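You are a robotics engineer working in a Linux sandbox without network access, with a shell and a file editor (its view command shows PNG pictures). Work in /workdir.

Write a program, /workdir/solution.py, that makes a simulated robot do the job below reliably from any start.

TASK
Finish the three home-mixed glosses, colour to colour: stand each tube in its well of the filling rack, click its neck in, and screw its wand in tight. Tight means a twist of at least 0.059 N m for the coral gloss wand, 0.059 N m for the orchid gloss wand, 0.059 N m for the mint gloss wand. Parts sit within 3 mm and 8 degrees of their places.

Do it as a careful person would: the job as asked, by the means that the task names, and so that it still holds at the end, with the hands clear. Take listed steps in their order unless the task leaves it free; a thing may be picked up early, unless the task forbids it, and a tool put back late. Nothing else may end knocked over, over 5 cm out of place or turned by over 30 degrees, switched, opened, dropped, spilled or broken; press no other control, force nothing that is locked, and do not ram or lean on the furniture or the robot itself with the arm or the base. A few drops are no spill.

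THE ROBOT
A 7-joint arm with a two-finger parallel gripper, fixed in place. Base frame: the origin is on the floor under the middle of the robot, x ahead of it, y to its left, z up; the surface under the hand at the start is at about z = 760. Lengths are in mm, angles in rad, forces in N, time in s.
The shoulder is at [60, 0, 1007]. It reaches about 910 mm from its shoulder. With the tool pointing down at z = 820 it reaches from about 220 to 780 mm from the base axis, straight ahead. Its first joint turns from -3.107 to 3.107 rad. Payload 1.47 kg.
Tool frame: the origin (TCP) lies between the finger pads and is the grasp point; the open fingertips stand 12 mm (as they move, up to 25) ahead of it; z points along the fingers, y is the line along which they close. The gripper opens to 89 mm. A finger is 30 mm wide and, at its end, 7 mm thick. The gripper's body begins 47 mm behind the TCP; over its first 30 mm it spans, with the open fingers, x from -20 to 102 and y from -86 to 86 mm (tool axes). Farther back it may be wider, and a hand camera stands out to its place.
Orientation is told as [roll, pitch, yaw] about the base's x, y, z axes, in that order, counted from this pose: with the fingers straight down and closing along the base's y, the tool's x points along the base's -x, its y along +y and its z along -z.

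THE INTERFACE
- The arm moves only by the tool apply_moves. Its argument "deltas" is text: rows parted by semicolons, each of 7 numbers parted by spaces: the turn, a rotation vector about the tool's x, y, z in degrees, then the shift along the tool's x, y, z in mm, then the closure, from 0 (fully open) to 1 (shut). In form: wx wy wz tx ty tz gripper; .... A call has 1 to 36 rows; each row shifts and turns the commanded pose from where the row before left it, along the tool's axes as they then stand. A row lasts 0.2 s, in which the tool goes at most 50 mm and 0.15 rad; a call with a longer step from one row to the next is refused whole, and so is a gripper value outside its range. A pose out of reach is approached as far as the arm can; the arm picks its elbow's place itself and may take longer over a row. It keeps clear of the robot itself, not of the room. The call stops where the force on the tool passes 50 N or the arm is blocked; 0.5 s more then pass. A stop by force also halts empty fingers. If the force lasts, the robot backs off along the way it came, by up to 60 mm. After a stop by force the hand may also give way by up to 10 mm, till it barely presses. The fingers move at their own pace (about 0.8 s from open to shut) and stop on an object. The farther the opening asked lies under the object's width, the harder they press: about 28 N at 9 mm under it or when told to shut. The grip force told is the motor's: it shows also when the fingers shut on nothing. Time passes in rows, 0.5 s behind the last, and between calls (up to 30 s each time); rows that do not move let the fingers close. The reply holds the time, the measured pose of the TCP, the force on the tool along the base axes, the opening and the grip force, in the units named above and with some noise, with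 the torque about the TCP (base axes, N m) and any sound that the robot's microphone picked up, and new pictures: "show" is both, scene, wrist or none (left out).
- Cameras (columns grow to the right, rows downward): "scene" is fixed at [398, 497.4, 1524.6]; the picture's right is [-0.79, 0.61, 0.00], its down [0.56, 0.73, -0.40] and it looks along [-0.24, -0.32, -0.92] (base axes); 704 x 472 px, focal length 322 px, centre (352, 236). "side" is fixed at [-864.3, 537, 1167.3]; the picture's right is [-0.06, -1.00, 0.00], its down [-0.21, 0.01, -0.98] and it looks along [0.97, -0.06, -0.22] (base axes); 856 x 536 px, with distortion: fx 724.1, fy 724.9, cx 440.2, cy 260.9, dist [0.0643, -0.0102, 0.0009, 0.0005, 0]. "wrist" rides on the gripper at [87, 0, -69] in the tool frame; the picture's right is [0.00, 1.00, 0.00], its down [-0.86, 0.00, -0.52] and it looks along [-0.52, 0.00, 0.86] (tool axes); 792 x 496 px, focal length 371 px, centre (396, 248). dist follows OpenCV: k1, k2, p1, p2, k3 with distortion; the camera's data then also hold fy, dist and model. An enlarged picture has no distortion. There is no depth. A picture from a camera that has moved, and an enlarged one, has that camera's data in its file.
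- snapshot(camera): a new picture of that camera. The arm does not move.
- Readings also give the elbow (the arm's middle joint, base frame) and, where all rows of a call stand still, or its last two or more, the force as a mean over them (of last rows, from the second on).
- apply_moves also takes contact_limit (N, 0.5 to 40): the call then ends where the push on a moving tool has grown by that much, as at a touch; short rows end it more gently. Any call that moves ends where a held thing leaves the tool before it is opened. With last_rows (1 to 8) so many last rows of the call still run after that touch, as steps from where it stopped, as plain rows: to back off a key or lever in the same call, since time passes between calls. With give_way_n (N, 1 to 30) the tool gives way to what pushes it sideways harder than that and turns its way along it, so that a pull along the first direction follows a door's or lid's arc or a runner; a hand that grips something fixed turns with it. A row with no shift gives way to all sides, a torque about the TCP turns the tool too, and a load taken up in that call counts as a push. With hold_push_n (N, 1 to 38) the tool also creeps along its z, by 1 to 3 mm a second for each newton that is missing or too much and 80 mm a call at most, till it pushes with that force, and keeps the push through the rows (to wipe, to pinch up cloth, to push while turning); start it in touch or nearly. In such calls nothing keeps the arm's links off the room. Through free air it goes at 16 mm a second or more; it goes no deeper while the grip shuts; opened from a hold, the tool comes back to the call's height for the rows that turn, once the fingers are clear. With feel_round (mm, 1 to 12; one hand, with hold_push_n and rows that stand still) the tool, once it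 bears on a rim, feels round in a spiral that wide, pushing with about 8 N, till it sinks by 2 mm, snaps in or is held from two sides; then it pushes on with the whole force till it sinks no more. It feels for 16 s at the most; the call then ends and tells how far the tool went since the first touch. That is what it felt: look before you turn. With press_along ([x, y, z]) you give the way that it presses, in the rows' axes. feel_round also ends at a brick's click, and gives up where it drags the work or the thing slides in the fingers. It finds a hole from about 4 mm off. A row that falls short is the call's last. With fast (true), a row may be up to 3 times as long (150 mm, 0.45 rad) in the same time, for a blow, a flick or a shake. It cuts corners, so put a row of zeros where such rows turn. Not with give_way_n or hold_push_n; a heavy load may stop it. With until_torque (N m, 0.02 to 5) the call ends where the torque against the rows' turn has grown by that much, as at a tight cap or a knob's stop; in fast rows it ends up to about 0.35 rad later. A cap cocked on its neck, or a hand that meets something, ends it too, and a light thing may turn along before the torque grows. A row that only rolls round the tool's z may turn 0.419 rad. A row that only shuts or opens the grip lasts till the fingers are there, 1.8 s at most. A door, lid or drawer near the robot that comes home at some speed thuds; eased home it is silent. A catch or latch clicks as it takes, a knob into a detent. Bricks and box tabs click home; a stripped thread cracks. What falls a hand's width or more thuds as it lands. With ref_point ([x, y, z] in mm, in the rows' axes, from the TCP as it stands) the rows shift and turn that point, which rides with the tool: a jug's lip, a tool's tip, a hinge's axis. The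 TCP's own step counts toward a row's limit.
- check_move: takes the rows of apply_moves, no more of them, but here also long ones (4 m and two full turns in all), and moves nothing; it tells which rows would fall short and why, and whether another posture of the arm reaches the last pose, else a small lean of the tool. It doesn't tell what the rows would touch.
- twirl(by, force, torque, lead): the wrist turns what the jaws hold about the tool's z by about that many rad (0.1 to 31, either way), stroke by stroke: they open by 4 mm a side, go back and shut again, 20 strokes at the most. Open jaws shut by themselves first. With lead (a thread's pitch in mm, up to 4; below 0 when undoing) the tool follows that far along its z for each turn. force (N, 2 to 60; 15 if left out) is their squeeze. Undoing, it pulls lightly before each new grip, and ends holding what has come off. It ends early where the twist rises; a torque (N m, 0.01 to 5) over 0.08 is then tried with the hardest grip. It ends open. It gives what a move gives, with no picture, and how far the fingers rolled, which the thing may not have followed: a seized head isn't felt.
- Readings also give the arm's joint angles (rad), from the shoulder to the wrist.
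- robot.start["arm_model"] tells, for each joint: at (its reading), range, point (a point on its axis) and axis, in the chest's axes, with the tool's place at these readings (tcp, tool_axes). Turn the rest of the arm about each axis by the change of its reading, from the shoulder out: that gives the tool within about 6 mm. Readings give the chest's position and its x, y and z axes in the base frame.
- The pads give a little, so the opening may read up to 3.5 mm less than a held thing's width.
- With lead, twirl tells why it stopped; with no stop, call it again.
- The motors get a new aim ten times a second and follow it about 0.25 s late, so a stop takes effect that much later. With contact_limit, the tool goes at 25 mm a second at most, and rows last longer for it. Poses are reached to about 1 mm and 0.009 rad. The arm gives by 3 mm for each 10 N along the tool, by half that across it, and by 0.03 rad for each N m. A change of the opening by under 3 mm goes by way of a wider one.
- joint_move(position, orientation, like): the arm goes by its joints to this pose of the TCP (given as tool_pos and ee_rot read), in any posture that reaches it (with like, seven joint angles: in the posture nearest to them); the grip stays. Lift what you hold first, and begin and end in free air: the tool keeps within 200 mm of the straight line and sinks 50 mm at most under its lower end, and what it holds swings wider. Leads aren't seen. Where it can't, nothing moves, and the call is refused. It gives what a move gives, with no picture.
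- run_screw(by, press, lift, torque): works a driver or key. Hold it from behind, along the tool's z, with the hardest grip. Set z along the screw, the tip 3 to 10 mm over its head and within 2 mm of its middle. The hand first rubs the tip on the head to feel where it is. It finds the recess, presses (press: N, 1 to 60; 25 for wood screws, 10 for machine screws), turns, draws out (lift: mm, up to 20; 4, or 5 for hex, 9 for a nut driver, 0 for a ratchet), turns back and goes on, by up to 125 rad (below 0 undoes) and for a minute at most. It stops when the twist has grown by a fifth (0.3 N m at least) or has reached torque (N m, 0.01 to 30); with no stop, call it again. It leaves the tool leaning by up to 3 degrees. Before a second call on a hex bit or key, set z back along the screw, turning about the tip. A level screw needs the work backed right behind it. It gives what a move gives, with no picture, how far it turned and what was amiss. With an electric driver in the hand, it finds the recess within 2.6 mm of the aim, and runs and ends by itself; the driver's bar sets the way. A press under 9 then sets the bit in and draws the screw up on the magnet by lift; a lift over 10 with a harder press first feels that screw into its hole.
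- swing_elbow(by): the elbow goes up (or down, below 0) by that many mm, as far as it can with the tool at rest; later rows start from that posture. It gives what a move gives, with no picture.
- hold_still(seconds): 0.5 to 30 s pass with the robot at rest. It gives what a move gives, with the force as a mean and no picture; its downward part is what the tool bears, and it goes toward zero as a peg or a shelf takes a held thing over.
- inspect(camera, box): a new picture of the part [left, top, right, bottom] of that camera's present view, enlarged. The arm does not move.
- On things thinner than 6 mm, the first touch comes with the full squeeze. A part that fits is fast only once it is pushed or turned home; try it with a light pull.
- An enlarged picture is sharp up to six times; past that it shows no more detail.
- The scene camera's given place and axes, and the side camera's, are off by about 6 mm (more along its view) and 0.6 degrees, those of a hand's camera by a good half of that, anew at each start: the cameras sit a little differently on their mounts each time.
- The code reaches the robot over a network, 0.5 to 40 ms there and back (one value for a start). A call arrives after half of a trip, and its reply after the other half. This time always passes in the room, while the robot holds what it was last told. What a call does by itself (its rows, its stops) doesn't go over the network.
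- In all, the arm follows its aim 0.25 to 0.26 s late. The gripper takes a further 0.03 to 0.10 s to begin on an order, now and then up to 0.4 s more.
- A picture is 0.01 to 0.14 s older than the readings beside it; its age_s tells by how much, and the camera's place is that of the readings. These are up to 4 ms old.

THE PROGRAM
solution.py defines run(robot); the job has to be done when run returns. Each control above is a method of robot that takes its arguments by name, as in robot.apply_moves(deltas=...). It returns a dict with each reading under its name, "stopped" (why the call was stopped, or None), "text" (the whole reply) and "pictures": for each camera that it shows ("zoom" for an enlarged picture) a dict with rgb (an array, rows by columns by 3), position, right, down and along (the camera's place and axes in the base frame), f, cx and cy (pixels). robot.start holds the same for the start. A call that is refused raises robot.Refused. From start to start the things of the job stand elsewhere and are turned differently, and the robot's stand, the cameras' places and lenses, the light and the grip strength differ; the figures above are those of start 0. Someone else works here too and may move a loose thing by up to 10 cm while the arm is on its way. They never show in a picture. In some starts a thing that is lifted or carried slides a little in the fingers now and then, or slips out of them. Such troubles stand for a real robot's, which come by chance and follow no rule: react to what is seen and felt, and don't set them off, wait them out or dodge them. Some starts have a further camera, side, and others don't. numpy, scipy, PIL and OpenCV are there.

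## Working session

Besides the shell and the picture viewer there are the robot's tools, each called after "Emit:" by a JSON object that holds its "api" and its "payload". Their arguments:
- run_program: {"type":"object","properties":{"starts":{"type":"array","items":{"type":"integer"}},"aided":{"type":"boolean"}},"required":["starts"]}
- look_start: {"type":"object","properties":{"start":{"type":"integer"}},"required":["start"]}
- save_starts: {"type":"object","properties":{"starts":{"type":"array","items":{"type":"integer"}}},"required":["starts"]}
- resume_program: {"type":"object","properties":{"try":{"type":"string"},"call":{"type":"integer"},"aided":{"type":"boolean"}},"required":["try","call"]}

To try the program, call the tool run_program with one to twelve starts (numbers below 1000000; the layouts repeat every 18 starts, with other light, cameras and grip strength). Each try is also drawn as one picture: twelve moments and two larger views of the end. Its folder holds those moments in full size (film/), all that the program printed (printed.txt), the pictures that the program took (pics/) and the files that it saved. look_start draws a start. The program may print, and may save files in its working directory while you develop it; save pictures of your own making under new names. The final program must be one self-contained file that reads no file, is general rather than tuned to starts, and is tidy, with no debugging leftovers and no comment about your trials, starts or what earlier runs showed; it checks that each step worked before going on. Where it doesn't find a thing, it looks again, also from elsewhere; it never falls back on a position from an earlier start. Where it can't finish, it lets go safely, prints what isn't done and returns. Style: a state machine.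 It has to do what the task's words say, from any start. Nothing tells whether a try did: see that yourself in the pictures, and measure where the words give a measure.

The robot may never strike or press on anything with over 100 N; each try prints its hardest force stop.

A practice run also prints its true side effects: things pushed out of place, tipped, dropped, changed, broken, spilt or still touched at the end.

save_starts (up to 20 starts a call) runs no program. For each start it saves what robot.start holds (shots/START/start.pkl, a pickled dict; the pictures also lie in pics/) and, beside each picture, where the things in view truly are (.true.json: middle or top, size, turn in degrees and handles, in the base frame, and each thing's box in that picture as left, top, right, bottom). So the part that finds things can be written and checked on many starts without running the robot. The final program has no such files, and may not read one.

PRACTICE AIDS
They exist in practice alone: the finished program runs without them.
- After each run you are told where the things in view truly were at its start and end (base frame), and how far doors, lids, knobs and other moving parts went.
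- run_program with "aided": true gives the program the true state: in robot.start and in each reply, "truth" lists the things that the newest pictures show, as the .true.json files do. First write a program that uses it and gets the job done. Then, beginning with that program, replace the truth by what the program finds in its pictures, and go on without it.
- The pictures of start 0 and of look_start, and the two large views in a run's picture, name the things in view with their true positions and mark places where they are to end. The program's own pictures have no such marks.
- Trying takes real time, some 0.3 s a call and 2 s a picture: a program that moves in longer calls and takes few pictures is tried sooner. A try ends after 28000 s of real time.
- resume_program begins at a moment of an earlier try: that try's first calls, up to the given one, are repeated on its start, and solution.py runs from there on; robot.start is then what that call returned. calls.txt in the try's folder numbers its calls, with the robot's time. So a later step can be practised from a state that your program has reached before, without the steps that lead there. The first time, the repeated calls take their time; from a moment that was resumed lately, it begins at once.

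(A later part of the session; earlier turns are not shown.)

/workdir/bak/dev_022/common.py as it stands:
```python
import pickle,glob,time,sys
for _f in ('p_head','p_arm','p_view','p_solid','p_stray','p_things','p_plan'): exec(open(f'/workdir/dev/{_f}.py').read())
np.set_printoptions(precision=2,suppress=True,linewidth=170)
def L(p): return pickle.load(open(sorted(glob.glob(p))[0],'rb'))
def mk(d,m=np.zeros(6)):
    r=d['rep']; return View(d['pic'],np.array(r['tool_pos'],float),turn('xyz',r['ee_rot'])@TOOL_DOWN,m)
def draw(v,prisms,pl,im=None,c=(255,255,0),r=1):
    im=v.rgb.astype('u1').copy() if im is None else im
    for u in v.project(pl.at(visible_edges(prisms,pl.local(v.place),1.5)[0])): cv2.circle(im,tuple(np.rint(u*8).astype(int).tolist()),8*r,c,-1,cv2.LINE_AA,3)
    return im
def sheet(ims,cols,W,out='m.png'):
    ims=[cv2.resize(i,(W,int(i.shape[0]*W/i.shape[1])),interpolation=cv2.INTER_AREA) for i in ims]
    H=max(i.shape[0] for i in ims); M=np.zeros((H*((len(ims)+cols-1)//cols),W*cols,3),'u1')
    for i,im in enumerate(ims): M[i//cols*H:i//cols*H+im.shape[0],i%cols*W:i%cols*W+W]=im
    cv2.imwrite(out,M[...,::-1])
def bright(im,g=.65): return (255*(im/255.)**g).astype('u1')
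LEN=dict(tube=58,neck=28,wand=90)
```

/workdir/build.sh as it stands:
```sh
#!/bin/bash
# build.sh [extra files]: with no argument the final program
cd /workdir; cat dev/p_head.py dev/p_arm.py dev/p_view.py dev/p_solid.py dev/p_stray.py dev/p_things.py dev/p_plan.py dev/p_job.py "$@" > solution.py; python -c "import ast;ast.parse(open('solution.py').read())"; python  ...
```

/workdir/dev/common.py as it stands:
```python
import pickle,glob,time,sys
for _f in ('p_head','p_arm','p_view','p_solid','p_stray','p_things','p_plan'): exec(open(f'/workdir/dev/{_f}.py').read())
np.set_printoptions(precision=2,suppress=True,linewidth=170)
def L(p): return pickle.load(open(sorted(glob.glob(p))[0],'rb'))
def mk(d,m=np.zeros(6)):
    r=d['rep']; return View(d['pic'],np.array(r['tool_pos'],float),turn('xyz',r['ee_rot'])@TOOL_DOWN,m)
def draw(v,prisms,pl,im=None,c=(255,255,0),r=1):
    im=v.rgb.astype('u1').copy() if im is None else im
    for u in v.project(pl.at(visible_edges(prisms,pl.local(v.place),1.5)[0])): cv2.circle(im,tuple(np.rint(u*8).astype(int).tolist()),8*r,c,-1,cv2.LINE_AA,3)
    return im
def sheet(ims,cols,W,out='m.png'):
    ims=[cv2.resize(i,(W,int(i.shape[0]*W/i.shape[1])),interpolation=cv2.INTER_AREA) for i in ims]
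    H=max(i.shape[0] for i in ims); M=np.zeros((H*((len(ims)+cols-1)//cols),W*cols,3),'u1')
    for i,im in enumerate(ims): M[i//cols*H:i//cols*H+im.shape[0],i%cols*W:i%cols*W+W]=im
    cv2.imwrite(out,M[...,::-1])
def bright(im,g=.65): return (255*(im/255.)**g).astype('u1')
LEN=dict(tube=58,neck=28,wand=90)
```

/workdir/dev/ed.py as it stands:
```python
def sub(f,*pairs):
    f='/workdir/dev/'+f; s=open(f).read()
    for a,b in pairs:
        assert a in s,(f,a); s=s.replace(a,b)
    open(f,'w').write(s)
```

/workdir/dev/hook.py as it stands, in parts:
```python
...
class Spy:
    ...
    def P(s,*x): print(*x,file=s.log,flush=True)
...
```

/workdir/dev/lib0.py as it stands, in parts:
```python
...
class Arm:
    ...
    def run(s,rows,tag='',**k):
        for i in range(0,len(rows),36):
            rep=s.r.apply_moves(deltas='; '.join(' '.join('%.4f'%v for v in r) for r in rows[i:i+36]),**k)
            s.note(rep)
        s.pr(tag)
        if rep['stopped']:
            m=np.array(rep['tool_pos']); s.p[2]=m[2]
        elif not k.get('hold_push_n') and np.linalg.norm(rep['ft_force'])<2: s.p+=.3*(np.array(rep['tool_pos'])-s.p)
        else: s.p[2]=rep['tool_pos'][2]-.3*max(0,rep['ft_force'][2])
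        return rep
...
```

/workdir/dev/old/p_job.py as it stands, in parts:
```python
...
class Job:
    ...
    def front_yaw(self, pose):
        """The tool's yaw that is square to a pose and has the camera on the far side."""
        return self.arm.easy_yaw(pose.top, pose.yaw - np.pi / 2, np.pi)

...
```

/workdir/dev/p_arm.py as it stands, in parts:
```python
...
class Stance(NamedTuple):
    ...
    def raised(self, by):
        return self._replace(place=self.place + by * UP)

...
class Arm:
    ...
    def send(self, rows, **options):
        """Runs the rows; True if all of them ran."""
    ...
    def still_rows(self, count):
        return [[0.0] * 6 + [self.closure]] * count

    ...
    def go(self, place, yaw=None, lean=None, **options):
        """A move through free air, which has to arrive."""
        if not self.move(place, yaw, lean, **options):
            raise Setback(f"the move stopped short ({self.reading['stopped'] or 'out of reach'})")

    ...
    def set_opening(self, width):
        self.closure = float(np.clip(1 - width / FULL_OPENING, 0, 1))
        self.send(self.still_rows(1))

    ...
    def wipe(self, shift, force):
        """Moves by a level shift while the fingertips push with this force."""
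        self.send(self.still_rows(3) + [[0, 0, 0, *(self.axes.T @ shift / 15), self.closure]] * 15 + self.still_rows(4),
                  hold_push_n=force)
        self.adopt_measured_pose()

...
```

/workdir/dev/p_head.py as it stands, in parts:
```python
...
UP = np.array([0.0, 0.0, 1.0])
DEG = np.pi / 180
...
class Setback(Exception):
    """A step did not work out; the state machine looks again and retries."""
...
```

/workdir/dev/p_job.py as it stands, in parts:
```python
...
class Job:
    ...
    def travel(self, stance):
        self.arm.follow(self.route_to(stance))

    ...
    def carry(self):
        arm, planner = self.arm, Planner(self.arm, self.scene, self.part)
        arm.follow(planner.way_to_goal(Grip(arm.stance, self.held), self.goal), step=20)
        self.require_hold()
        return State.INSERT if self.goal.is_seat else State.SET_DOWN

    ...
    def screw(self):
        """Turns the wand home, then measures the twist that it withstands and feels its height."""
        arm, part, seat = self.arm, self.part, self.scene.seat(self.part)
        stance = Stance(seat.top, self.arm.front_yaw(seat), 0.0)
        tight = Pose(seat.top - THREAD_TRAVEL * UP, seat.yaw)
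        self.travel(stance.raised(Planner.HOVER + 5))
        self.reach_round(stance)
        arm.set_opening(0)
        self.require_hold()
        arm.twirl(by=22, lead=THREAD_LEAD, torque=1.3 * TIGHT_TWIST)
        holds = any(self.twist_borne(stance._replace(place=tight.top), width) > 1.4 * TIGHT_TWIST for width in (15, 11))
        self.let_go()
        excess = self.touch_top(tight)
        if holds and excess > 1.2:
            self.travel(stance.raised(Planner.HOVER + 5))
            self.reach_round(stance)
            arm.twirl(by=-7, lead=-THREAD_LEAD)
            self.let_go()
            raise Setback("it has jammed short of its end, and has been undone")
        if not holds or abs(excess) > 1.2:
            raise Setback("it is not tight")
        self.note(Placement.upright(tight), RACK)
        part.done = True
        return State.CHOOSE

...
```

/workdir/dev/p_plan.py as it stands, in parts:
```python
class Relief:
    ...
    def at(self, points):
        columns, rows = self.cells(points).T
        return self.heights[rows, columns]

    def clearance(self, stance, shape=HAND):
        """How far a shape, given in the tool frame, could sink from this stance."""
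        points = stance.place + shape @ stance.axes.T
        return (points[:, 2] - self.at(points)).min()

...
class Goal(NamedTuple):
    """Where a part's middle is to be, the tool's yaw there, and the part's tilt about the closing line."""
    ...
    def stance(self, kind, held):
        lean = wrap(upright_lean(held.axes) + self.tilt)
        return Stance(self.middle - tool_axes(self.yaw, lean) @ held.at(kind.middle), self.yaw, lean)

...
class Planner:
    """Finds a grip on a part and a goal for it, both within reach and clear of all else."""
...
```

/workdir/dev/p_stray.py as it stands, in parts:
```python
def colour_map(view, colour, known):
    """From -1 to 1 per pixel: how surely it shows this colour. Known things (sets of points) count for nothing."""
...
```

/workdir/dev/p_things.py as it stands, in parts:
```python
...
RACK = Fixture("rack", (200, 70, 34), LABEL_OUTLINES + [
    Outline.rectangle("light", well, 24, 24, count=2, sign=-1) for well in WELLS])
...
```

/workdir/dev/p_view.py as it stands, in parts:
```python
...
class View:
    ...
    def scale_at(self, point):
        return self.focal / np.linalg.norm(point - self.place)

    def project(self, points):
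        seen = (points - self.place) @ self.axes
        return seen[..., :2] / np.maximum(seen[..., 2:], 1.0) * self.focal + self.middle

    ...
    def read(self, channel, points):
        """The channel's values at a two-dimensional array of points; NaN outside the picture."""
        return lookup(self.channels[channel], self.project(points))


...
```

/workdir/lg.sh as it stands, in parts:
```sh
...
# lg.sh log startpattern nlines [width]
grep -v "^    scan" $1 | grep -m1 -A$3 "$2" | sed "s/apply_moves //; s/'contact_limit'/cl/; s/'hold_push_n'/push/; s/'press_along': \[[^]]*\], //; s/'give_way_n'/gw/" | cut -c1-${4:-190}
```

Emit:
{"api": "run_program", "payload": {"starts": [183,186,187,188,189,190], "aided": true}}

```text
start 183: the program ran to its end; ended at 883 s after 596 calls; force stops 0; side effects: none; picture: runs/023_start183/film.png
truly, at the start (base frame, mm): coral gloss tube middle [294.0, 567.0, 795.0], turned -28.0 degrees; orchid gloss tube middle [343.0, 541.0, 795.0], turned -28.0 degrees; mint gloss tube middle [244.0, 593.0, 795.0], turned -28.0 degrees; coral gloss neck middle [317.0, 491.0, 782.0], turned -28.0 degrees; coral gloss wand middle [558.0, 248.0, 815.0], turned -38.0 degrees; orchid gloss neck middle [218.0, 543.0, 782.0], turned -28.0 degrees; orchid gloss wand middle [646.0, 177.0, 815.0], turned -38.0 degrees; mint gloss neck middle [268.0, 517.0, 782.0], turned -28.0 degrees; mint gloss wand middle [602.0, 212.0, 815.0], turned -38.0 degrees; tube board middle [281.0, 542.0, 768.0], turned -28.0 degrees; filling rack middle [463.0, 393.0, 777.0], turned -45.0 degrees; peach mini lip gloss middle [479.0, 639.0, 767.0], turned 6.0 degrees; pink mini lip gloss middle [493.0, 640.0, 766.0], turned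 6.0 degrees; peach mini lip gloss wand middle [477.0, 655.0, 767.0], turned 6.0 degrees; dusty rose lip gloss middle [506.0, 652.0, 767.0], turned 5.0 degrees; pink mini lip gloss wand middle [492.0, 652.0, 766.0], turned 6.0 degrees
truly, at the end (base frame, mm): coral gloss tube middle [428.0, 441.0, 797.0], turned -48.0 degrees; orchid gloss tube middle [472.0, 397.0, 797.0], turned -48.0 degrees; mint gloss tube middle [515.0, 353.0, 797.0], turned -48.0 degrees; coral gloss neck middle [428.0, 441.0, 832.0], turned -48.0 degrees; coral gloss wand middle [428.0, 441.0, 831.0], turned -48.0 degrees; orchid gloss neck middle [472.0, 397.0, 832.0], turned -48.0 degrees; orchid gloss wand middle [472.0, 397.0, 831.0], turned -47.0 degrees; mint gloss neck middle [515.0, 353.0, 832.0], turned -49.0 degrees; mint gloss wand middle [515.0, 353.0, 831.0], turned -48.0 degrees; filling rack middle [465.0, 390.0, 777.0], turned -45.0 degrees; wand block middle [602.0, 212.0, 791.0], turned -39.0 degrees; nude lip gloss middle [668.0, 364.0, 767.0], turned -129.0 degrees; nude lip gloss wand middle [682.0, 352.0, 767.0], turned -129.0 degrees; clear lip gloss middle [711.0, 427.0, 767.0], turned -139.0 degrees; slim cherry lipstick middle [647.0, 513.0, 766.0], turned 23.0 degrees; coral lip gloss wand middle [730.0, 428.0, 767.0], turned 41.0 degrees
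carry, the orchid tube: the move stopped short (stopped in row 10: the held thing left the tool; the commanded pose is now the measured one)
carry, the mint tube: the move stopped short (stopped in row 16: the held thing left the tool; the commanded pose is now the measured one)
All three glosses are finished.

start 186: the program ran to its end; ended at 643 s after 423 calls; force stops 0; side effects: none; picture: runs/023_start186/film.png
truly, at the start (base frame, mm): coral gloss tube middle [259.0, 601.0, 795.0], turned -74.0 degrees; orchid gloss tube middle [274.0, 548.0, 795.0], turned -74.0 degrees; mint gloss tube middle [243.0, 655.0, 795.0], turned -74.0 degrees; coral gloss neck middle [220.0, 532.0, 782.0], turned -74.0 degrees; coral gloss wand middle [551.0, 278.0, 815.0], turned -49.0 degrees; orchid gloss neck middle [189.0, 640.0, 782.0], turned -74.0 degrees; orchid gloss wand middle [623.0, 191.0, 815.0], turned -49.0 degrees; mint gloss neck middle [205.0, 586.0, 782.0], turned -74.0 degrees; mint gloss wand middle [587.0, 235.0, 815.0], turned -49.0 degrees; filling rack middle [428.0, 428.0, 777.0], turned -45.0 degrees; wand block middle [587.0, 234.0, 791.0], turned -50.0 degrees; nude lip gloss middle [632.0, 399.0, 767.0], turned -129.0 degrees; nude lip gloss wand middle [647.0, 387.0, 767.0], turned -129.0 degrees
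truly, at the end (base frame, mm): coral gloss tube middle [390.0, 478.0, 797.0], turned -48.0 degrees; orchid gloss tube middle [434.0, 434.0, 797.0], turned -48.0 degrees; mint gloss tube middle [478.0, 391.0, 797.0], turned -48.0 degrees; coral gloss neck middle [390.0, 478.0, 832.0], turned -49.0 degrees; coral gloss wand middle [390.0, 478.0, 831.0], turned -28.0 degrees; orchid gloss neck middle [434.0, 434.0, 832.0], turned -48.0 degrees; orchid gloss wand middle [434.0, 434.0, 831.0], turned -47.0 degrees; mint gloss neck middle [478.0, 391.0, 832.0], turned -49.0 degrees; mint gloss wand middle [478.0, 391.0, 831.0], turned -48.0 degrees; filling rack middle [428.0, 428.0, 777.0], turned -45.0 degrees; nude lip gloss middle [632.0, 399.0, 767.0], turned -129.0 degrees; wand block middle [587.0, 234.0, 791.0], turned -50.0 degrees; nude lip gloss wand middle [647.0, 387.0, 767.0], turned -129.0 degrees; slim cherry lipstick middle [612.0, 548.0, 766.0], turned 23.0 degrees; clear lip gloss middle [676.0, 462.0, 767.0], turned -139.0 degrees; coral lip gloss wand middle [694.0, 463.0, 767.0], turned 41.0 degrees
All three glosses are finished.

start 187: the program ran to its end; ended at 867 s after 594 calls; force stops 0; side effects: none; picture: runs/023_start187/film.png
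truly, at the start (base frame, mm): coral gloss tube middle [213.0, 561.0, 795.0], turned -32.0 degrees; orchid gloss tube middle [261.0, 531.0, 795.0], turned -32.0 degrees; mint gloss tube middle [166.0, 590.0, 795.0], turned -32.0 degrees; coral gloss neck middle [231.0, 484.0, 782.0], turned -32.0 degrees; coral gloss wand middle [536.0, 236.0, 815.0], turned -42.0 degrees; orchid gloss neck middle [136.0, 543.0, 782.0], turned -32.0 degrees; orchid gloss wand middle [618.0, 159.0, 815.0], turned -42.0 degrees; mint gloss neck middle [184.0, 513.0, 782.0], turned -32.0 degrees; mint gloss wand middle [577.0, 197.0, 815.0], turned -42.0 degrees; tube board middle [199.0, 537.0, 768.0], turned -32.0 degrees
truly, at the end (base frame, mm): coral gloss tube middle [355.0, 443.0, 797.0], turned -48.0 degrees; orchid gloss tube middle [399.0, 399.0, 797.0], turned -48.0 degrees; mint gloss tube middle [443.0, 355.0, 797.0], turned -48.0 degrees; coral gloss neck middle [355.0, 443.0, 832.0], turned -48.0 degrees; coral gloss wand middle [355.0, 443.0, 831.0], turned -172.0 degrees; orchid gloss neck middle [399.0, 399.0, 832.0], turned -49.0 degrees; orchid gloss wand middle [399.0, 399.0, 831.0], turned -48.0 degrees; mint gloss neck middle [443.0, 355.0, 832.0], turned -50.0 degrees; mint gloss wand middle [443.0, 355.0, 831.0], turned -50.0 degrees; filling rack middle [393.0, 393.0, 777.0], turned -45.0 degrees; nude lip gloss middle [597.0, 363.0, 767.0], turned -129.0 degrees; wand block middle [577.0, 196.0, 791.0], turned -43.0 degrees; nude lip gloss wand middle [612.0, 351.0, 767.0], turned -129.0 degrees; slim cherry lipstick middle [577.0, 512.0, 766.0], turned 23.0 degrees; clear lip gloss middle [641.0, 426.0, 767.0], turned -139.0 degrees; coral lip gloss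 wand middle [659.0, 428.0, 767.0], turned 41.0 degrees
carry, the orchid tube: the move stopped short (stopped in row 7: the held thing left the tool; the commanded pose is now the measured one)
carry, the coral wand: the move stopped short (stopped in row 9: the held thing left the tool; the commanded pose is now the measured one)
All three glosses are finished.

start 188: the program ran to its end; ended at 664 s after 428 calls; force stops 0; side effects: none; picture: runs/023_start188/film.png
truly, at the start (base frame, mm): coral gloss tube middle [286.0, 651.0, 795.0], turned -51.0 degrees; orchid gloss tube middle [322.0, 608.0, 795.0], turned -51.0 degrees; mint gloss tube middle [251.0, 694.0, 795.0], turned -51.0 degrees; coral gloss neck middle [279.0, 572.0, 782.0], turned -51.0 degrees; coral gloss wand middle [605.0, 294.0, 815.0], turned -29.0 degrees; orchid gloss neck middle [207.0, 659.0, 782.0], turned -51.0 degrees; orchid gloss wand middle [702.0, 238.0, 815.0], turned -29.0 degrees; mint gloss neck middle [243.0, 615.0, 782.0], turned -51.0 degrees; mint gloss wand middle [653.0, 266.0, 815.0], turned -29.0 degrees; wand block middle [653.0, 266.0, 791.0], turned -30.0 degrees; filling rack middle [463.0, 463.0, 777.0], turned -45.0 degrees; nude lip gloss middle [668.0, 434.0, 767.0], turned -129.0 degrees; nude lip gloss wand middle [682.0, 422.0, 767.0], turned -129.0 degrees
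truly, at the end (base frame, mm): coral gloss tube middle [426.0, 513.0, 797.0], turned -48.0 degrees; orchid gloss tube middle [469.0, 470.0, 797.0], turned -48.0 degrees; mint gloss tube middle [513.0, 426.0, 797.0], turned -47.0 degrees; coral gloss neck middle [426.0, 513.0, 832.0], turned -49.0 degrees; coral gloss wand middle [426.0, 513.0, 831.0], turned -33.0 degrees; orchid gloss neck middle [469.0, 470.0, 832.0], turned -48.0 degrees; orchid gloss wand middle [469.0, 470.0, 831.0], turned -46.0 degrees; mint gloss neck middle [513.0, 426.0, 832.0], turned -47.0 degrees; mint gloss wand middle [513.0, 426.0, 831.0], turned -46.0 degrees; filling rack middle [463.0, 463.0, 777.0], turned -45.0 degrees; nude lip gloss middle [668.0, 434.0, 767.0], turned -129.0 degrees; wand block middle [654.0, 265.0, 791.0], turned -30.0 degrees; nude lip gloss wand middle [682.0, 422.0, 767.0], turned -129.0 degrees; slim cherry lipstick middle [647.0, 583.0, 766.0], turned 23.0 degrees; clear lip gloss middle [711.0, 497.0, 767.0], turned -139.0 degrees; coral lip gloss wand middle [730.0, 499.0, 767.0], turned 41.0 degrees
All three glosses are finished.

start 189: the program ran to its end; ended at 668 s after 431 calls; force stops 0; side effects: none; picture: runs/023_start189/film.png
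truly, at the start (base frame, mm): coral gloss tube middle [278.0, 453.0, 795.0], turned -63.0 degrees; orchid gloss tube middle [304.0, 403.0, 795.0], turned -63.0 degrees; mint gloss tube middle [252.0, 503.0, 795.0], turned -63.0 degrees; coral gloss neck middle [254.0, 378.0, 782.0], turned -63.0 degrees; coral gloss wand middle [546.0, 121.0, 815.0], turned -18.0 degrees; orchid gloss neck middle [203.0, 477.0, 782.0], turned -63.0 degrees; orchid gloss wand middle [651.0, 84.0, 815.0], turned -18.0 degrees; mint gloss neck middle [228.0, 428.0, 782.0], turned -63.0 degrees; mint gloss wand middle [598.0, 103.0, 815.0], turned -18.0 degrees; filling rack middle [428.0, 287.0, 777.0], turned -45.0 degrees; wand block middle [599.0, 102.0, 791.0], turned -19.0 degrees; nude lip gloss middle [632.0, 258.0, 767.0], turned -129.0 degrees; nude lip gloss wand middle [647.0, 246.0, 767.0], turned -129.0 degrees; tube board middle [253.0, 440.0, 768.0], turned -63.0 degrees; clear lip gloss middle [676.0, 320.0, 767.0], turned -139.0 degrees; slim cherry lipstick middle [612.0, 407.0, 766.0], turned 23.0 degrees
truly, at the end (base frame, mm): coral gloss tube middle [390.0, 337.0, 797.0], turned -48.0 degrees; orchid gloss tube middle [434.0, 293.0, 797.0], turned -48.0 degrees; mint gloss tube middle [478.0, 249.0, 797.0], turned -48.0 degrees; coral gloss neck middle [390.0, 337.0, 832.0], turned -48.0 degrees; coral gloss wand middle [390.0, 337.0, 831.0], turned -49.0 degrees; orchid gloss neck middle [434.0, 293.0, 832.0], turned -49.0 degrees; orchid gloss wand middle [434.0, 293.0, 831.0], turned -48.0 degrees; mint gloss neck middle [478.0, 249.0, 832.0], turned -49.0 degrees; mint gloss wand middle [478.0, 249.0, 831.0], turned -63.0 degrees; filling rack middle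 [428.0, 286.0, 777.0], turned -45.0 degrees; nude lip gloss middle [632.0, 258.0, 767.0], turned -129.0 degrees; wand block middle [599.0, 103.0, 791.0], turned -19.0 degrees; nude lip gloss wand middle [647.0, 246.0, 767.0], turned -129.0 degrees; slim cherry lipstick middle [612.0, 407.0, 766.0], turned 23.0 degrees; clear lip gloss middle [676.0, 320.0, 767.0], turned -139.0 degrees; coral lip gloss wand middle [694.0, 322.0, 767.0], turned 41.0 degrees
All three glosses are finished.

start 190: the program ran to its end; ended at 835 s after 561 calls; force stops 0; side effects: none; picture: runs/023_start190/film.png
truly, at the start (base frame, mm): coral gloss tube middle [234.0, 546.0, 795.0], turned -28.0 degrees; orchid gloss tube middle [283.0, 520.0, 795.0], turned -28.0 degrees; mint gloss tube middle [184.0, 573.0, 795.0], turned -28.0 degrees; coral gloss neck middle [257.0, 471.0, 782.0], turned -28.0 degrees; coral gloss wand middle [542.0, 280.0, 815.0], turned -55.0 degrees; orchid gloss neck middle [158.0, 523.0, 782.0], turned -28.0 degrees; orchid gloss wand middle [604.0, 186.0, 815.0], turned -55.0 degrees; mint gloss neck middle [208.0, 497.0, 782.0], turned -28.0 degrees; mint gloss wand middle [573.0, 233.0, 815.0], turned -55.0 degrees; filling rack middle [392.0, 393.0, 777.0], turned -45.0 degrees; wand block middle [573.0, 233.0, 791.0], turned -56.0 degrees; nude lip gloss middle [597.0, 364.0, 767.0], turned -129.0 degrees; nude lip gloss wand middle [612.0, 352.0, 767.0], turned -129.0 degrees; clear lip gloss middle [641.0, 426.0, 767.0], turned -139.0 degrees; tube board middle [221.0, 522.0, 768.0], turned -28.0 degrees; clear lip gloss wand middle [653.0, 412.0, 767.0], turned -139.0 degrees
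truly, at the end (base frame, mm): coral gloss tube middle [355.0, 443.0, 797.0], turned -48.0 degrees; orchid gloss tube middle [399.0, 399.0, 797.0], turned 43.0 degrees; mint gloss tube middle [443.0, 355.0, 797.0], turned -48.0 degrees; coral gloss neck middle [355.0, 443.0, 832.0], turned -48.0 degrees; coral gloss wand middle [355.0, 443.0, 831.0], turned -32.0 degrees; orchid gloss neck middle [399.0, 399.0, 832.0], turned -49.0 degrees; orchid gloss wand middle [399.0, 399.0, 831.0], turned -48.0 degrees; mint gloss neck middle [443.0, 355.0, 832.0], turned -49.0 degrees; mint gloss wand middle [443.0, 355.0, 831.0], turned -48.0 degrees; filling rack middle [392.0, 393.0, 777.0], turned -45.0 degrees; wand block middle [574.0, 233.0, 791.0], turned -56.0 degrees; nude lip gloss middle [597.0, 364.0, 767.0], turned -129.0 degrees; nude lip gloss wand middle [612.0, 352.0, 767.0], turned -129.0 degrees; slim cherry lipstick middle [577.0, 513.0, 766.0], turned 23.0 degrees; clear lip gloss middle [641.0, 426.0, 767.0], turned -139.0 degrees; coral lip gloss wand middle [659.0, 428.0, 767.0], turned 41.0 degrees
carry, the orchid tube: the move stopped short (stopped in row 8: the held thing left the tool; the commanded pose is now the measured one)
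All three glosses are finished.
```

```bash
cd /workdir; sed -n '/carry_tube_orchid/,/locate_neck/p' runs/023_start183/log.txt | grep -v "^    scan\|^    fit\|^choose\|^regroup\|find_fixture\|find_placement\|^  check\|patches" | sed "s/apply_moves //; s/'contact_limit'/cl/" | cut -c1-175 | head -70; grep -n MOVED runs/023_*/log.txt | cut -c1-200
```

```text
carry_tube_orchid t 93.2 # 87
   !!MOVED filling rack [463.0, 393.0, 777.0] [464.0, 391.0, 777.0] -45.0 -45.0
  #89 {} t 97.0 [450.2, 422.4, 898.3] F [0.8, -1.7, -0.6] op 0.0  stopped in row 10: the held thing left the tool 
  SETBACK the move stopped short (stopped in row 10: the held thing left the tool; the commanded pose is now the measured one)
locate_tube_orchid t 98.1 # 90
    see_upright None true [433.0, 443.0, 837.0] top 848.0 yaw -149.0 tilt 90 
    see_upright None true [433.0, 443.0, 837.0] top 848.0 yaw -149.0 tilt 90 
    see_upright None true [433.0, 443.0, 837.0] top 848.0 yaw -149.0 tilt 90 
search_tube_orchid t 111.8 # 110
    see_stray Pl([454.4 422.8 836.5],ax[ 0.737 -0.676  0.008]) true [433.0, 443.0, 837.0] top 848.0 yaw -149.0 tilt 90 
plan_tube_orchid t 135.7 # 130
    grip ([451.295  425.6622 848.0602], -3.884, -0.524) goal ([390.52   316.8622 788.8085], -3.403, 0.000, False) lean 60
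grasp_tube_orchid t 135.7 # 131
  #136 {cl: 4} t 155.2 [450.7, 425.3, 847.9] F [0.4, -0.5, 0.1] op 38.0   
carry_tube_orchid t 157.1 # 138
set_down_tube_orchid t 164.6 # 143
  #144 {cl: 2} t 166.8 [379.2, 320.9, 814.6] F [0.2, 0.3, 0.0] op 21.9  stopped in row 8: TOUCH 
    see_stray Pl([390.  318.3 817.2],ax[ 0.003 -0.009  1.   ]) true [390.0, 318.0, 789.0] top 818.0 yaw -15.0 tilt 0 
    see_upright Pose([389.87 318.6  817.19],164.1) true [390.0, 318.0, 789.0] top 818.0 yaw -15.0 tilt 0 
plan_tube_orchid t 205.4 # 168
  joint_move [2.417, -0.654, -1.532, 1.904, -0.564, 0.949, -0.284] -> [0.695, 0.288, -0.002, 1.524, 0.002, 1.333, 0.003]
    grip ([389.8725 318.6024 819.6941], -1.849, 0.000) goal ([471.1108 397.4917 796.8085], -2.356, 0.000, True) lean 0
grasp_tube_orchid t 210.5 # 172
  #175 {cl: 4} t 215.9 [390.1, 318.2, 819.4] F [0.1, -0.5, -0.1] op 37.9   
carry_tube_orchid t 217.7 # 177
insert_tube_orchid t 221.8 # 180
    see_held None true [472.0, 398.0, 833.0] top 862.0 yaw -45.0 tilt 0 Pl([ 0.3 -0.   6.2],ax[-0.013  0.    -1.   ])
  #186 {cl: 3} t 228.8 [471.8, 397.5, 830.8] F [-0.8, -0.1, 0.5] op 21.9  stopped in row 12: TOUCH 
check_tube_orchid t 230.9 # 188
    see_upright Pose([471.53 397.3  825.81],-46.4) true [471.0, 397.0, 797.0] top 826.0 yaw -45.0 tilt 0 
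  #195 {cl: 5} t 239.5 [472.7, 398.1, 850.5] F [-0.9, -0.3, 0.8] op 0.0  stopped in row 11: TOUCH 
    touch_top 0.431 true [471.0, 397.0, 797.0] top 826.0 yaw -45.0 tilt 0 
locate_tube_mint t 241.3 # 197
    see_upright Pose([244.28 592.46 823.81],-27.7) true [244.0, 593.0, 795.0] top 824.0 yaw -28.0 tilt 0 
plan_tube_mint t 244.9 # 201
    grip ([244.2814 592.4596 826.3085], -2.054, 0.000) goal ([514.962  353.6616 796.8085], -2.356, 0.000, True) lean 0
grasp_tube_mint t 244.9 # 202
  #205 {cl: 4} t 250.1 [243.9, 591.9, 826.5] F [0.0, -0.2, -0.5] op 37.9   
carry_tube_mint t 251.9 # 207
  #209 {} t 256.9 [446.1, 413.8, 898.7] F [0.3, -0.8, 0.1] op 0.2  stopped in row 16: the held thing left the tool 
  SETBACK the move stopped short (stopped in row 16: the held thing left the tool; the commanded pose is now the measured one)
locate_tube_mint t 258.2 # 210
    see_upright None true [380.0, 482.0, 787.0] top 815.0 yaw -37.0 tilt 47 
    see_upright None true [380.0, 482.0, 787.0] top 815.0 yaw -37.0 tilt 47 
    see_upright None true [380.0, 482.0, 787.0] top 815.0 yaw -37.0 tilt 47 
search_tube_mint t 272.6 # 230
    see_stray Pl([397.4 469.1 806.1],ax[ 0.588 -0.442  0.677]) true [380.0, 482.0, 787.0] top 815.0 yaw -37.0 tilt 47 
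plan_tube_mint t 296.9 # 250
    grip ([385.3461 478.1172 808.94  ], -3.777, -0.105) goal ([391.2068 316.2431 788.8085], -3.405, 0.000, False) lean 41
grasp_tube_mint t 296.9 # 251
  #255 {cl: 4} t 315.3 [385.8, 478.1, 808.5] F [0.1, -0.4, 0.0] op 38.0   
carry_tube_mint t 317.1 # 257
set_down_tube_mint t 323.1 # 261
  #262 {cl: 2} t 325.4 [379.7, 319.4, 808.8] F [0.1, 0.2, 0.2] op 21.8  stopped in row 9: TOUCH 
    see_stray Pl([391.  316.3 816.9],ax[ 0.005 -0.004  1.   ]) true [391.0, 316.0, 789.0] top 818.0 yaw -15.0 tilt 0 
    see_upright Pose([390.98 316.66 816.92],164.4) true [391.0, 316.0, 789.0] top 818.0 yaw -15.0 tilt 0 
plan_tube_mint t 363.5 # 286
  joint_move [2.403, -0.642, -1.527, 1.908, -0.548, 0.949, -0.295] -> [0.709, 0.286, -0.024, 1.527, 0.009, 1.33, -0.005]
    grip ([390.9816 316.6638 819.4244], -1.843, 0.000) goal ([515.7051 352.8515 796.8085], -2.357, 0.000, True) lean 0
grasp_tube_mint t 368.5 # 290
  #294 {cl: 4} t 374.6 [391.3, 317.0, 820.2] F [1.3, -0.2, 0.2] op 38.5   
carry_tube_mint t 376.5 # 296
insert_tube_mint t 380.7 # 299
    see_held None true [515.0, 353.0, 824.0] top 853.0 yaw -45.0 tilt 1 Pl([ 0.3  0.  14.9],ax[-0.016  0.    -1.   ])
  #305 {cl: 3} t 387.8 [515.9, 352.4, 840.5] F [0.1, 0.7, 1.4] op 21.8  stopped in row 12: TOUCH 
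check_tube_mint t 389.9 # 307
    see_upright Pose([515.62 352.55 825.81],-46.2) true [515.0, 352.0, 797.0] top 826.0 yaw -45.0 tilt 0 
  #314 {cl: 5} t 398.4 [516.0, 352.1, 850.5] F [-0.7, -0.1, 0.8] op 0.0  stopped in row 11: TOUCH 
    touch_top 0.431 true [516.0, 352.0, 797.0] top 826.0 yaw -45.0 tilt 0 
locate_neck_coral t 400.4 # 316
runs/023_start183/log.txt:58:   !!MOVED filling rack [463.0, 393.0, 777.0] [464.0, 391.0, 777.0] -45.0 -45.0
```

```bash
cd /workdir; for s in 187 190; do echo == $s; grep -A14 "left the tool" runs/023_start$s/log.txt | grep "left the\|see_upright" | grep -v SETBACK | cut -c1-170; grep "see_stray\|^drag" runs/023_start$s/log.txt | cut -c1-170; done; grep -h twist_borne runs/023_*/log.txt | tr -d '\n' | sed 's/ *twist_borne//g'; echo; grep -h touch_top runs/023_*/log.txt | awk '{printf "%s ",$2}'
```

```text
== 187
  #93 apply_moves {} t 100.5 [335.8, 459.9, 898.3] F [2.4, -0.8, -0.3] op 0.0  stopped in row 7: the held thing left the tool 
    see_upright None true [276.0, 517.0, 805.0] top 834.0 yaw -36.0 tilt 0 
    see_upright None true [276.0, 517.0, 805.0] top 834.0 yaw -36.0 tilt 0 
  #301 apply_moves {} t 341.4 [437.0, 349.6, 946.2] F [-0.9, 0.3, -1.1] op 0.0  stopped in row 9: the held thing left the tool 
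    see_upright None true [477.0, 306.0, 804.0] top 817.0 yaw 38.0 tilt 90 
    see_upright None true [477.0, 306.0, 804.0] top 817.0 yaw 38.0 tilt 90 
    see_stray Pl([275.4 517.2 834.4],ax[-0.01   0.005  1.   ]) true [276.0, 517.0, 805.0] top 834.0 yaw -36.0 tilt 0 
    see_stray Pl([448.8 341.5 805. ],ax[-0.626  0.78   0.003]) true [477.0, 306.0, 804.0] top 817.0 yaw 38.0 tilt 90 
    see_stray Pl([353.2 289.9 771.2],ax[ 0.778 -0.628 -0.012]) true [318.0, 319.0, 771.0] top 783.0 yaw -129.0 tilt 90 
== 190
  #90 apply_moves {} t 98.0 [362.0, 434.9, 899.1] F [0.8, -0.6, -0.6] op 0.1  stopped in row 8: the held thing left the tool 
    see_upright None true [347.0, 516.0, 771.0] top 782.0 yaw -72.0 tilt 90 
    see_upright None true [347.0, 516.0, 771.0] top 782.0 yaw -72.0 tilt 90 
    see_stray Pl([374.5 525.7 771.6],ax[0.951 0.309 0.008]) true [347.0, 516.0, 771.0] top 782.0 yaw -72.0 tilt 90 
    see_stray Pl([295.6 335.5 771. ],ax[-0.782  0.623  0.022]) true [319.0, 318.0, 771.0] top 782.0 yaw 51.0 tilt 90 
    see_stray Pl([318.9 318.2 817.9],ax[ 0.005 -0.001  1.   ]) true [319.0, 318.0, 789.0] top 818.0 yaw 15.0 tilt 0 
 0.206 0.220 0.220 0.134 0.139 0.143 0.111 0.172 0.126 0.173 0.135 0.139 0.253 0.269 0.250 0.116 0.120 0.094  
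0.041 0.431 0.431 0.511 0.551 0.321 -0.079 -0.109 -0.319 -0.478 0.012 -0.008 -0.118 0.352 -0.018 -0.468 -0.698 -0.818 -0.220 -0.090 -0.180 0.080 0.250 0.140 -0.730 -0.910 -0.590 -0.715 -0.355 -0.575 0.045 -0.105 -0.445 -0.965 -1.095 -1.105 -0.156 -0.076 -0.306 0.184 -0.016 0.124 -0.596 -0.756 -0.686 -0.044 -0.184 0.086 -0.154 0.226 0.306 -0.344 -0.404 -0.714 
```

```bash
cd /workdir; grep -l -i "crack" runs/*/log.txt runs/*/printed.txt 2>/dev/null | head -3; python - <<'E'
exec(open('/workdir/dev/ed.py').read())
sub('p_job.py',('''        if not holds or abs(excess) > 1.2:
''','''        if not holds or excess < -2:
'''))
E
cat > dev/x6.py <<'E'


def tweak(job,spy):
    """Lays parts into tight spots on purpose, and tries a hard twist on the last wand."""
    a=job.arm; P=spy.P; dropped=set(); carry=job.carry; wipe=a.wipe; tb=job.twist_borne
    SP={'orchid tube':([-117,0,-34],28),'coral neck':([-20,-51,-34],0),'mint neck':([31,-15,0],0)}
    def dropping():
        part=job.part; key=f'{part.colour} {part.kind.name}'
        if part in dropped or key not in SP: return carry()
        dropped.add(part); rack=job.scene.poses[RACK]; spot,tilt=SP[key]
        g=Goal(rack.at(spot)-part.kind.middle+(3 if not tilt else 14)*UP,a.front_yaw(rack)+(0 if tilt else .5),tilt*DEG); pl=Planner(a,job.scene,part)
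        st=g.stance(part.kind,job.held); st=st.raised(max(0,3-pl.relief.clearance(st)))
        job.travel(st); a.set_opening(30); a.send(a.still_rows(4)); a.go(a.place+40*UP); P('DROP',part,a.place)
        raise Setback('dropped on purpose')
    def wiping(shift,force): P('   WIPE',shift.round(1),'from',a.measured_place,'yaw %.0f'%(a.yaw/DEG)); wipe(shift,force)
    def twisting(stance,w):
        if job.part.colour=='mint':
            for x in (18.5,17,15,11,0): P('   TWIST',x,round(tb(stance,x),3),a.reading['gripper_force'],a.sounds)
        return tb(stance,w)
    job.carry=dropping; a.wipe=wiping; job.twist_borne=twisting
E
./build.sh dev/hook.py dev/x6.py
```

```text
1654 solution.py
```

Emit:
{"api": "run_program", "payload": {"starts": [188,3], "aided": true}}

```text
start 188: the program ran to its end; ended at 1068 s after 872 calls; force stops 0; side effects: none; picture: runs/024_start188/film.png
truly, at the start (base frame, mm): coral gloss tube middle [286.0, 651.0, 795.0], turned -51.0 degrees; orchid gloss tube middle [322.0, 608.0, 795.0], turned -51.0 degrees; mint gloss tube middle [251.0, 694.0, 795.0], turned -51.0 degrees; coral gloss neck middle [279.0, 572.0, 782.0], turned -51.0 degrees; coral gloss wand middle [605.0, 294.0, 815.0], turned -29.0 degrees; orchid gloss neck middle [207.0, 659.0, 782.0], turned -51.0 degrees; orchid gloss wand middle [702.0, 238.0, 815.0], turned -29.0 degrees; mint gloss neck middle [243.0, 615.0, 782.0], turned -51.0 degrees; mint gloss wand middle [653.0, 266.0, 815.0], turned -29.0 degrees; wand block middle [653.0, 266.0, 791.0], turned -30.0 degrees; filling rack middle [463.0, 463.0, 777.0], turned -45.0 degrees; nude lip gloss middle [668.0, 434.0, 767.0], turned -129.0 degrees; nude lip gloss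 wand middle [682.0, 422.0, 767.0], turned -129.0 degrees
truly, at the end (base frame, mm): coral gloss tube middle [426.0, 514.0, 797.0], turned -45.0 degrees; orchid gloss tube middle [470.0, 469.0, 797.0], turned -138.0 degrees; mint gloss tube middle [514.0, 426.0, 797.0], turned -45.0 degrees; coral gloss neck middle [413.0, 441.0, 774.0], turned -16.0 degrees; coral gloss wand middle [605.0, 294.0, 815.0], turned -29.0 degrees; orchid gloss neck middle [470.0, 469.0, 832.0], turned -48.0 degrees; orchid gloss wand middle [470.0, 469.0, 831.0], turned -47.0 degrees; mint gloss neck middle [485.0, 303.0, 774.0], turned 122.0 degrees; mint gloss wand middle [653.0, 266.0, 815.0], turned -29.0 degrees; filling rack middle [463.0, 463.0, 777.0], turned -45.0 degrees; nude lip gloss middle [668.0, 434.0, 767.0], turned -129.0 degrees; slim cherry lipstick middle [647.0, 583.0, 766.0], turned 23.0 degrees; slim cherry lipstick cap middle [628.0, 627.0, 766.0], turned 23.0 degrees; clear lip gloss middle [711.0, 497.0, 767.0], turned -139.0 degrees; nude lip gloss wand middle [682.0, 422.0, 767.0], turned -129.0 degrees; peach mini lip gloss middle [478.0, 709.0, 767.0], turned 6.0 degrees
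carry, the orchid tube: dropped on purpose
carry, the coral neck: dropped on purpose
search, the coral neck: it is not to be seen
search, the coral neck: it is not to be seen
search, the coral neck: it is not to be seen
carry, the mint neck: dropped on purpose
search, the mint neck: it is not to be seen
search, the mint neck: it is not to be seen
search, the mint neck: it is not to be seen
Not done: the coral neck, the mint neck, the coral wand, the mint wand

start 3: the program ran to its end; ended at 1165 s after 921 calls; force stops 0; side effects: none; picture: runs/024_start3/film.png
truly, at the start (base frame, mm): coral gloss tube middle [294.0, 567.0, 795.0], turned -28.0 degrees; orchid gloss tube middle [343.0, 541.0, 795.0], turned -28.0 degrees; mint gloss tube middle [244.0, 593.0, 795.0], turned -28.0 degrees; coral gloss neck middle [317.0, 491.0, 782.0], turned -28.0 degrees; coral gloss wand middle [558.0, 248.0, 815.0], turned -38.0 degrees; orchid gloss neck middle [218.0, 543.0, 782.0], turned -28.0 degrees; orchid gloss wand middle [646.0, 177.0, 815.0], turned -38.0 degrees; mint gloss neck middle [268.0, 517.0, 782.0], turned -28.0 degrees; mint gloss wand middle [602.0, 212.0, 815.0], turned -38.0 degrees; tube board middle [281.0, 542.0, 768.0], turned -28.0 degrees; filling rack middle [463.0, 393.0, 777.0], turned -45.0 degrees
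truly, at the end (base frame, mm): coral gloss tube middle [426.0, 443.0, 797.0], turned -45.0 degrees; orchid gloss tube middle [469.0, 399.0, 797.0], turned 42.0 degrees; mint gloss tube middle [513.0, 355.0, 797.0], turned -47.0 degrees; coral gloss neck middle [415.0, 370.0, 774.0], turned -19.0 degrees; coral gloss wand middle [558.0, 248.0, 815.0], turned -38.0 degrees; orchid gloss neck middle [469.0, 399.0, 832.0], turned -50.0 degrees; orchid gloss wand middle [469.0, 399.0, 831.0], turned -47.0 degrees; mint gloss neck middle [513.0, 355.0, 832.0], turned 131.0 degrees; mint gloss wand middle [513.0, 355.0, 831.0], turned -48.0 degrees; filling rack middle [463.0, 393.0, 777.0], turned -45.0 degrees; wand block middle [602.0, 212.0, 791.0], turned -39.0 degrees; nude lip gloss middle [668.0, 364.0, 767.0], turned -129.0 degrees; nude lip gloss wand middle [682.0, 352.0, 767.0], turned -129.0 degrees; slim cherry lipstick middle [647.0, 513.0, 766.0], turned 23.0 degrees; clear lip gloss middle [711.0, 427.0, 767.0], turned -139.0 degrees; coral lip gloss wand middle [730.0, 428.0, 767.0], turned 41.0 degrees
carry, the orchid tube: dropped on purpose
carry, the coral neck: dropped on purpose
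search, the coral neck: it is not to be seen
search, the coral neck: it is not to be seen
search, the coral neck: it is not to be seen
carry, the mint neck: dropped on purpose
Not done: the coral neck, the coral wand
```

```bash
cd /workdir; grep TWIST runs/024_start3/log.txt; grep "WIPE\|see_stray" runs/024_start3/log.txt | cut -c1-150 | uniq | head -14; echo; sed -n '/DROP the coral neck/,$p' runs/024_start188/log.txt | grep "^search\|patches\|see_stray\|find_pl" | cut -c1-150 | head -14; echo;  sed -n '/DROP the mint neck/,$p' runs/024_start188/log.txt | grep "^search\|patches\|see_stray\|find_pl\|WIPE\|^set_down" | cut -c1-150 | head -22
```

```text
   TWIST 18.5 0.054 6.7 
   TWIST 17 0.052 10.2 
   TWIST 15 0.095 16.6 
   TWIST 11 0.243 24.6 
   TWIST 0 0.269 27.8 
    see_stray Pl([344.2 440.2 771.5],ax[-0.722 -0.692  0.016]) true [365.0, 461.0, 771.0] top 782.0 yaw -46.0 tilt 90 
   WIPE [-31.8 -31.8   0. ] from [369.3 464.  806.3] yaw -135
    see_stray Pl([320.5 416.7 771.9],ax[-0.716 -0.699  0.007]) true [341.0, 438.0, 771.0] top 782.0 yaw -46.0 tilt 90 
    see_stray Pl([407.9 297.9 771.9],ax[ 0.689 -0.724  0.021]) true [388.0, 319.0, 771.0] top 782.0 yaw 44.0 tilt 90 
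    see_stray Pl([388.6 318.6 817.8],ax[0.018 0.033 0.999]) true [389.0, 319.0, 789.0] top 818.0 yaw 75.0 tilt 0 
    see_stray None true [415.0, 370.0, 774.0] top 788.0 yaw -19.0 tilt 0 
    see_stray Pl([474.7 360.7 821.9],ax[-0.01  -0.014  1.   ]) true [475.0, 361.0, 808.0] top 822.0 yaw -16.0 tilt 0 
   WIPE [-31.8 -31.8   0. ] from [473.9 360.3 846.5] yaw -135
    see_stray Pl([441.7 324.3 771.9],ax[-0.307 -0.952  0.017]) true [446.0, 338.0, 771.0] top 782.0 yaw -108.0 tilt 90 
    see_stray Pl([398.7 309.5 771.1],ax[ 0.697 -0.717  0.026]) true [389.0, 320.0, 771.0] top 782.0 yaw -46.0 tilt 90 
    see_stray Pl([388.5 319.  788.1],ax[0.033 0.011 0.999]) true [388.0, 319.0, 774.0] top 788.0 yaw 165.0 tilt 0 

search_neck_coral t 424.7 # 329
    patches [[688.0, -25.0, 786.0]]  
    patches [[736.0, 479.0, 786.0]]  
    patches [[411.0, 434.0, 786.0]]  
    patches []  
    see_stray None true [413.0, 441.0, 774.0] top 788.0 yaw -16.0 tilt 0 
    patches [[418.0, 448.0, 786.0], [741.0, 478.0, 786.0], [707.0, -26.0, 786.0]]  
    patches [[406.0, 446.0, 786.0], [422.0, 438.0, 786.0], [738.0, 483.0, 786.0]]  
    patches [[404.0, 447.0, 786.0]]  
    patches [[404.0, 442.0, 786.0]]  
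    patches [[402.0, 429.0, 786.0], [529.0, 119.0, 786.0], [578.0, 70.0, 786.0], [617.0, 30.0, 786.0]]  
    patches []  
    see_stray None true [413.0, 441.0, 774.0] top 788.0 yaw -16.0 tilt 0 
    patches [[651.0, -5.0, 786.0]]  

search_neck_mint t 819.5 # 656
    patches []  
    patches []  
    patches [[485.0, 311.0, 786.0]]  
    patches []  
    see_stray None true [485.0, 303.0, 774.0] top 788.0 yaw 122.0 tilt 180 
    patches [[493.0, 309.0, 786.0], [759.0, 562.0, 786.0]]  
    patches [[758.0, 561.0, 786.0]]  
    see_stray None true [485.0, 303.0, 774.0] top 788.0 yaw 122.0 tilt 180 
    patches [[750.0, 563.0, 786.0]]  
    patches [[480.0, 316.0, 786.0], [743.0, 568.0, 786.0]]  
    patches [[477.0, 308.0, 786.0]]  
    patches [[481.0, 301.0, 786.0]]  
    patches [[492.0, 300.0, 786.0]]  
search_neck_mint t 865.5 # 713
    patches []  
    patches []  
    patches [[486.0, 311.0, 786.0]]  
    patches []  
    see_stray None true [485.0, 303.0, 774.0] top 788.0 yaw 122.0 tilt 180 
    patches [[493.0, 309.0, 786.0], [759.0, 561.0, 786.0]]  
    patches [[757.0, 564.0, 786.0]]  
```

```bash
cd /workdir; ls runs/024_start188/*search_neck_coral* | head -5; ls runs/024_start188/*search_neck_mint* | head -5; ls runs/024_start3/*search_neck_coral* | head -5; python - <<'E'
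exec(open('/workdir/dev/common.py').read())
ims=[]
for pat,idx,c in (('runs/024_start188/*search_neck_coral*',(0,3),'coral'),('runs/024_start188/*search_neck_mint*',(0,3),'mint')):
    F=sorted(glob.glob(pat))
    for i in idx:
        d=pickle.load(open(F[i],'rb')); v=mk(d,d['mount']); P=np.array(d['T'][f'{c} gloss neck']['centre']); u=v.project(P).astype(int); r=int(45*v.scale_at(P))
        cr=lambda im:cv2.getRectSubPix(im,(2*r,2*r),tuple(map(float,u)))
        ims+=[cr(bright(v.rgb)),cr(np.dstack([(colour_map(v,c,[])*127+128).astype('u1')]*3))]
sheet(ims,4,260)
E
```

```text
runs/024_start188/333_search_neck_coral.pkl
runs/024_start188/337_search_neck_coral.pkl
runs/024_start188/341_search_neck_coral.pkl
runs/024_start188/345_search_neck_coral.pkl
runs/024_start188/349_search_neck_coral.pkl
runs/024_start188/660_search_neck_mint.pkl
runs/024_start188/664_search_neck_mint.pkl
runs/024_start188/668_search_neck_mint.pkl
runs/024_start188/672_search_neck_mint.pkl
runs/024_start188/676_search_neck_mint.pkl
runs/024_start3/330_search_neck_coral.pkl
runs/024_start3/334_search_neck_coral.pkl
runs/024_start3/338_search_neck_coral.pkl
runs/024_start3/342_search_neck_coral.pkl
runs/024_start3/346_search_neck_coral.pkl
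```

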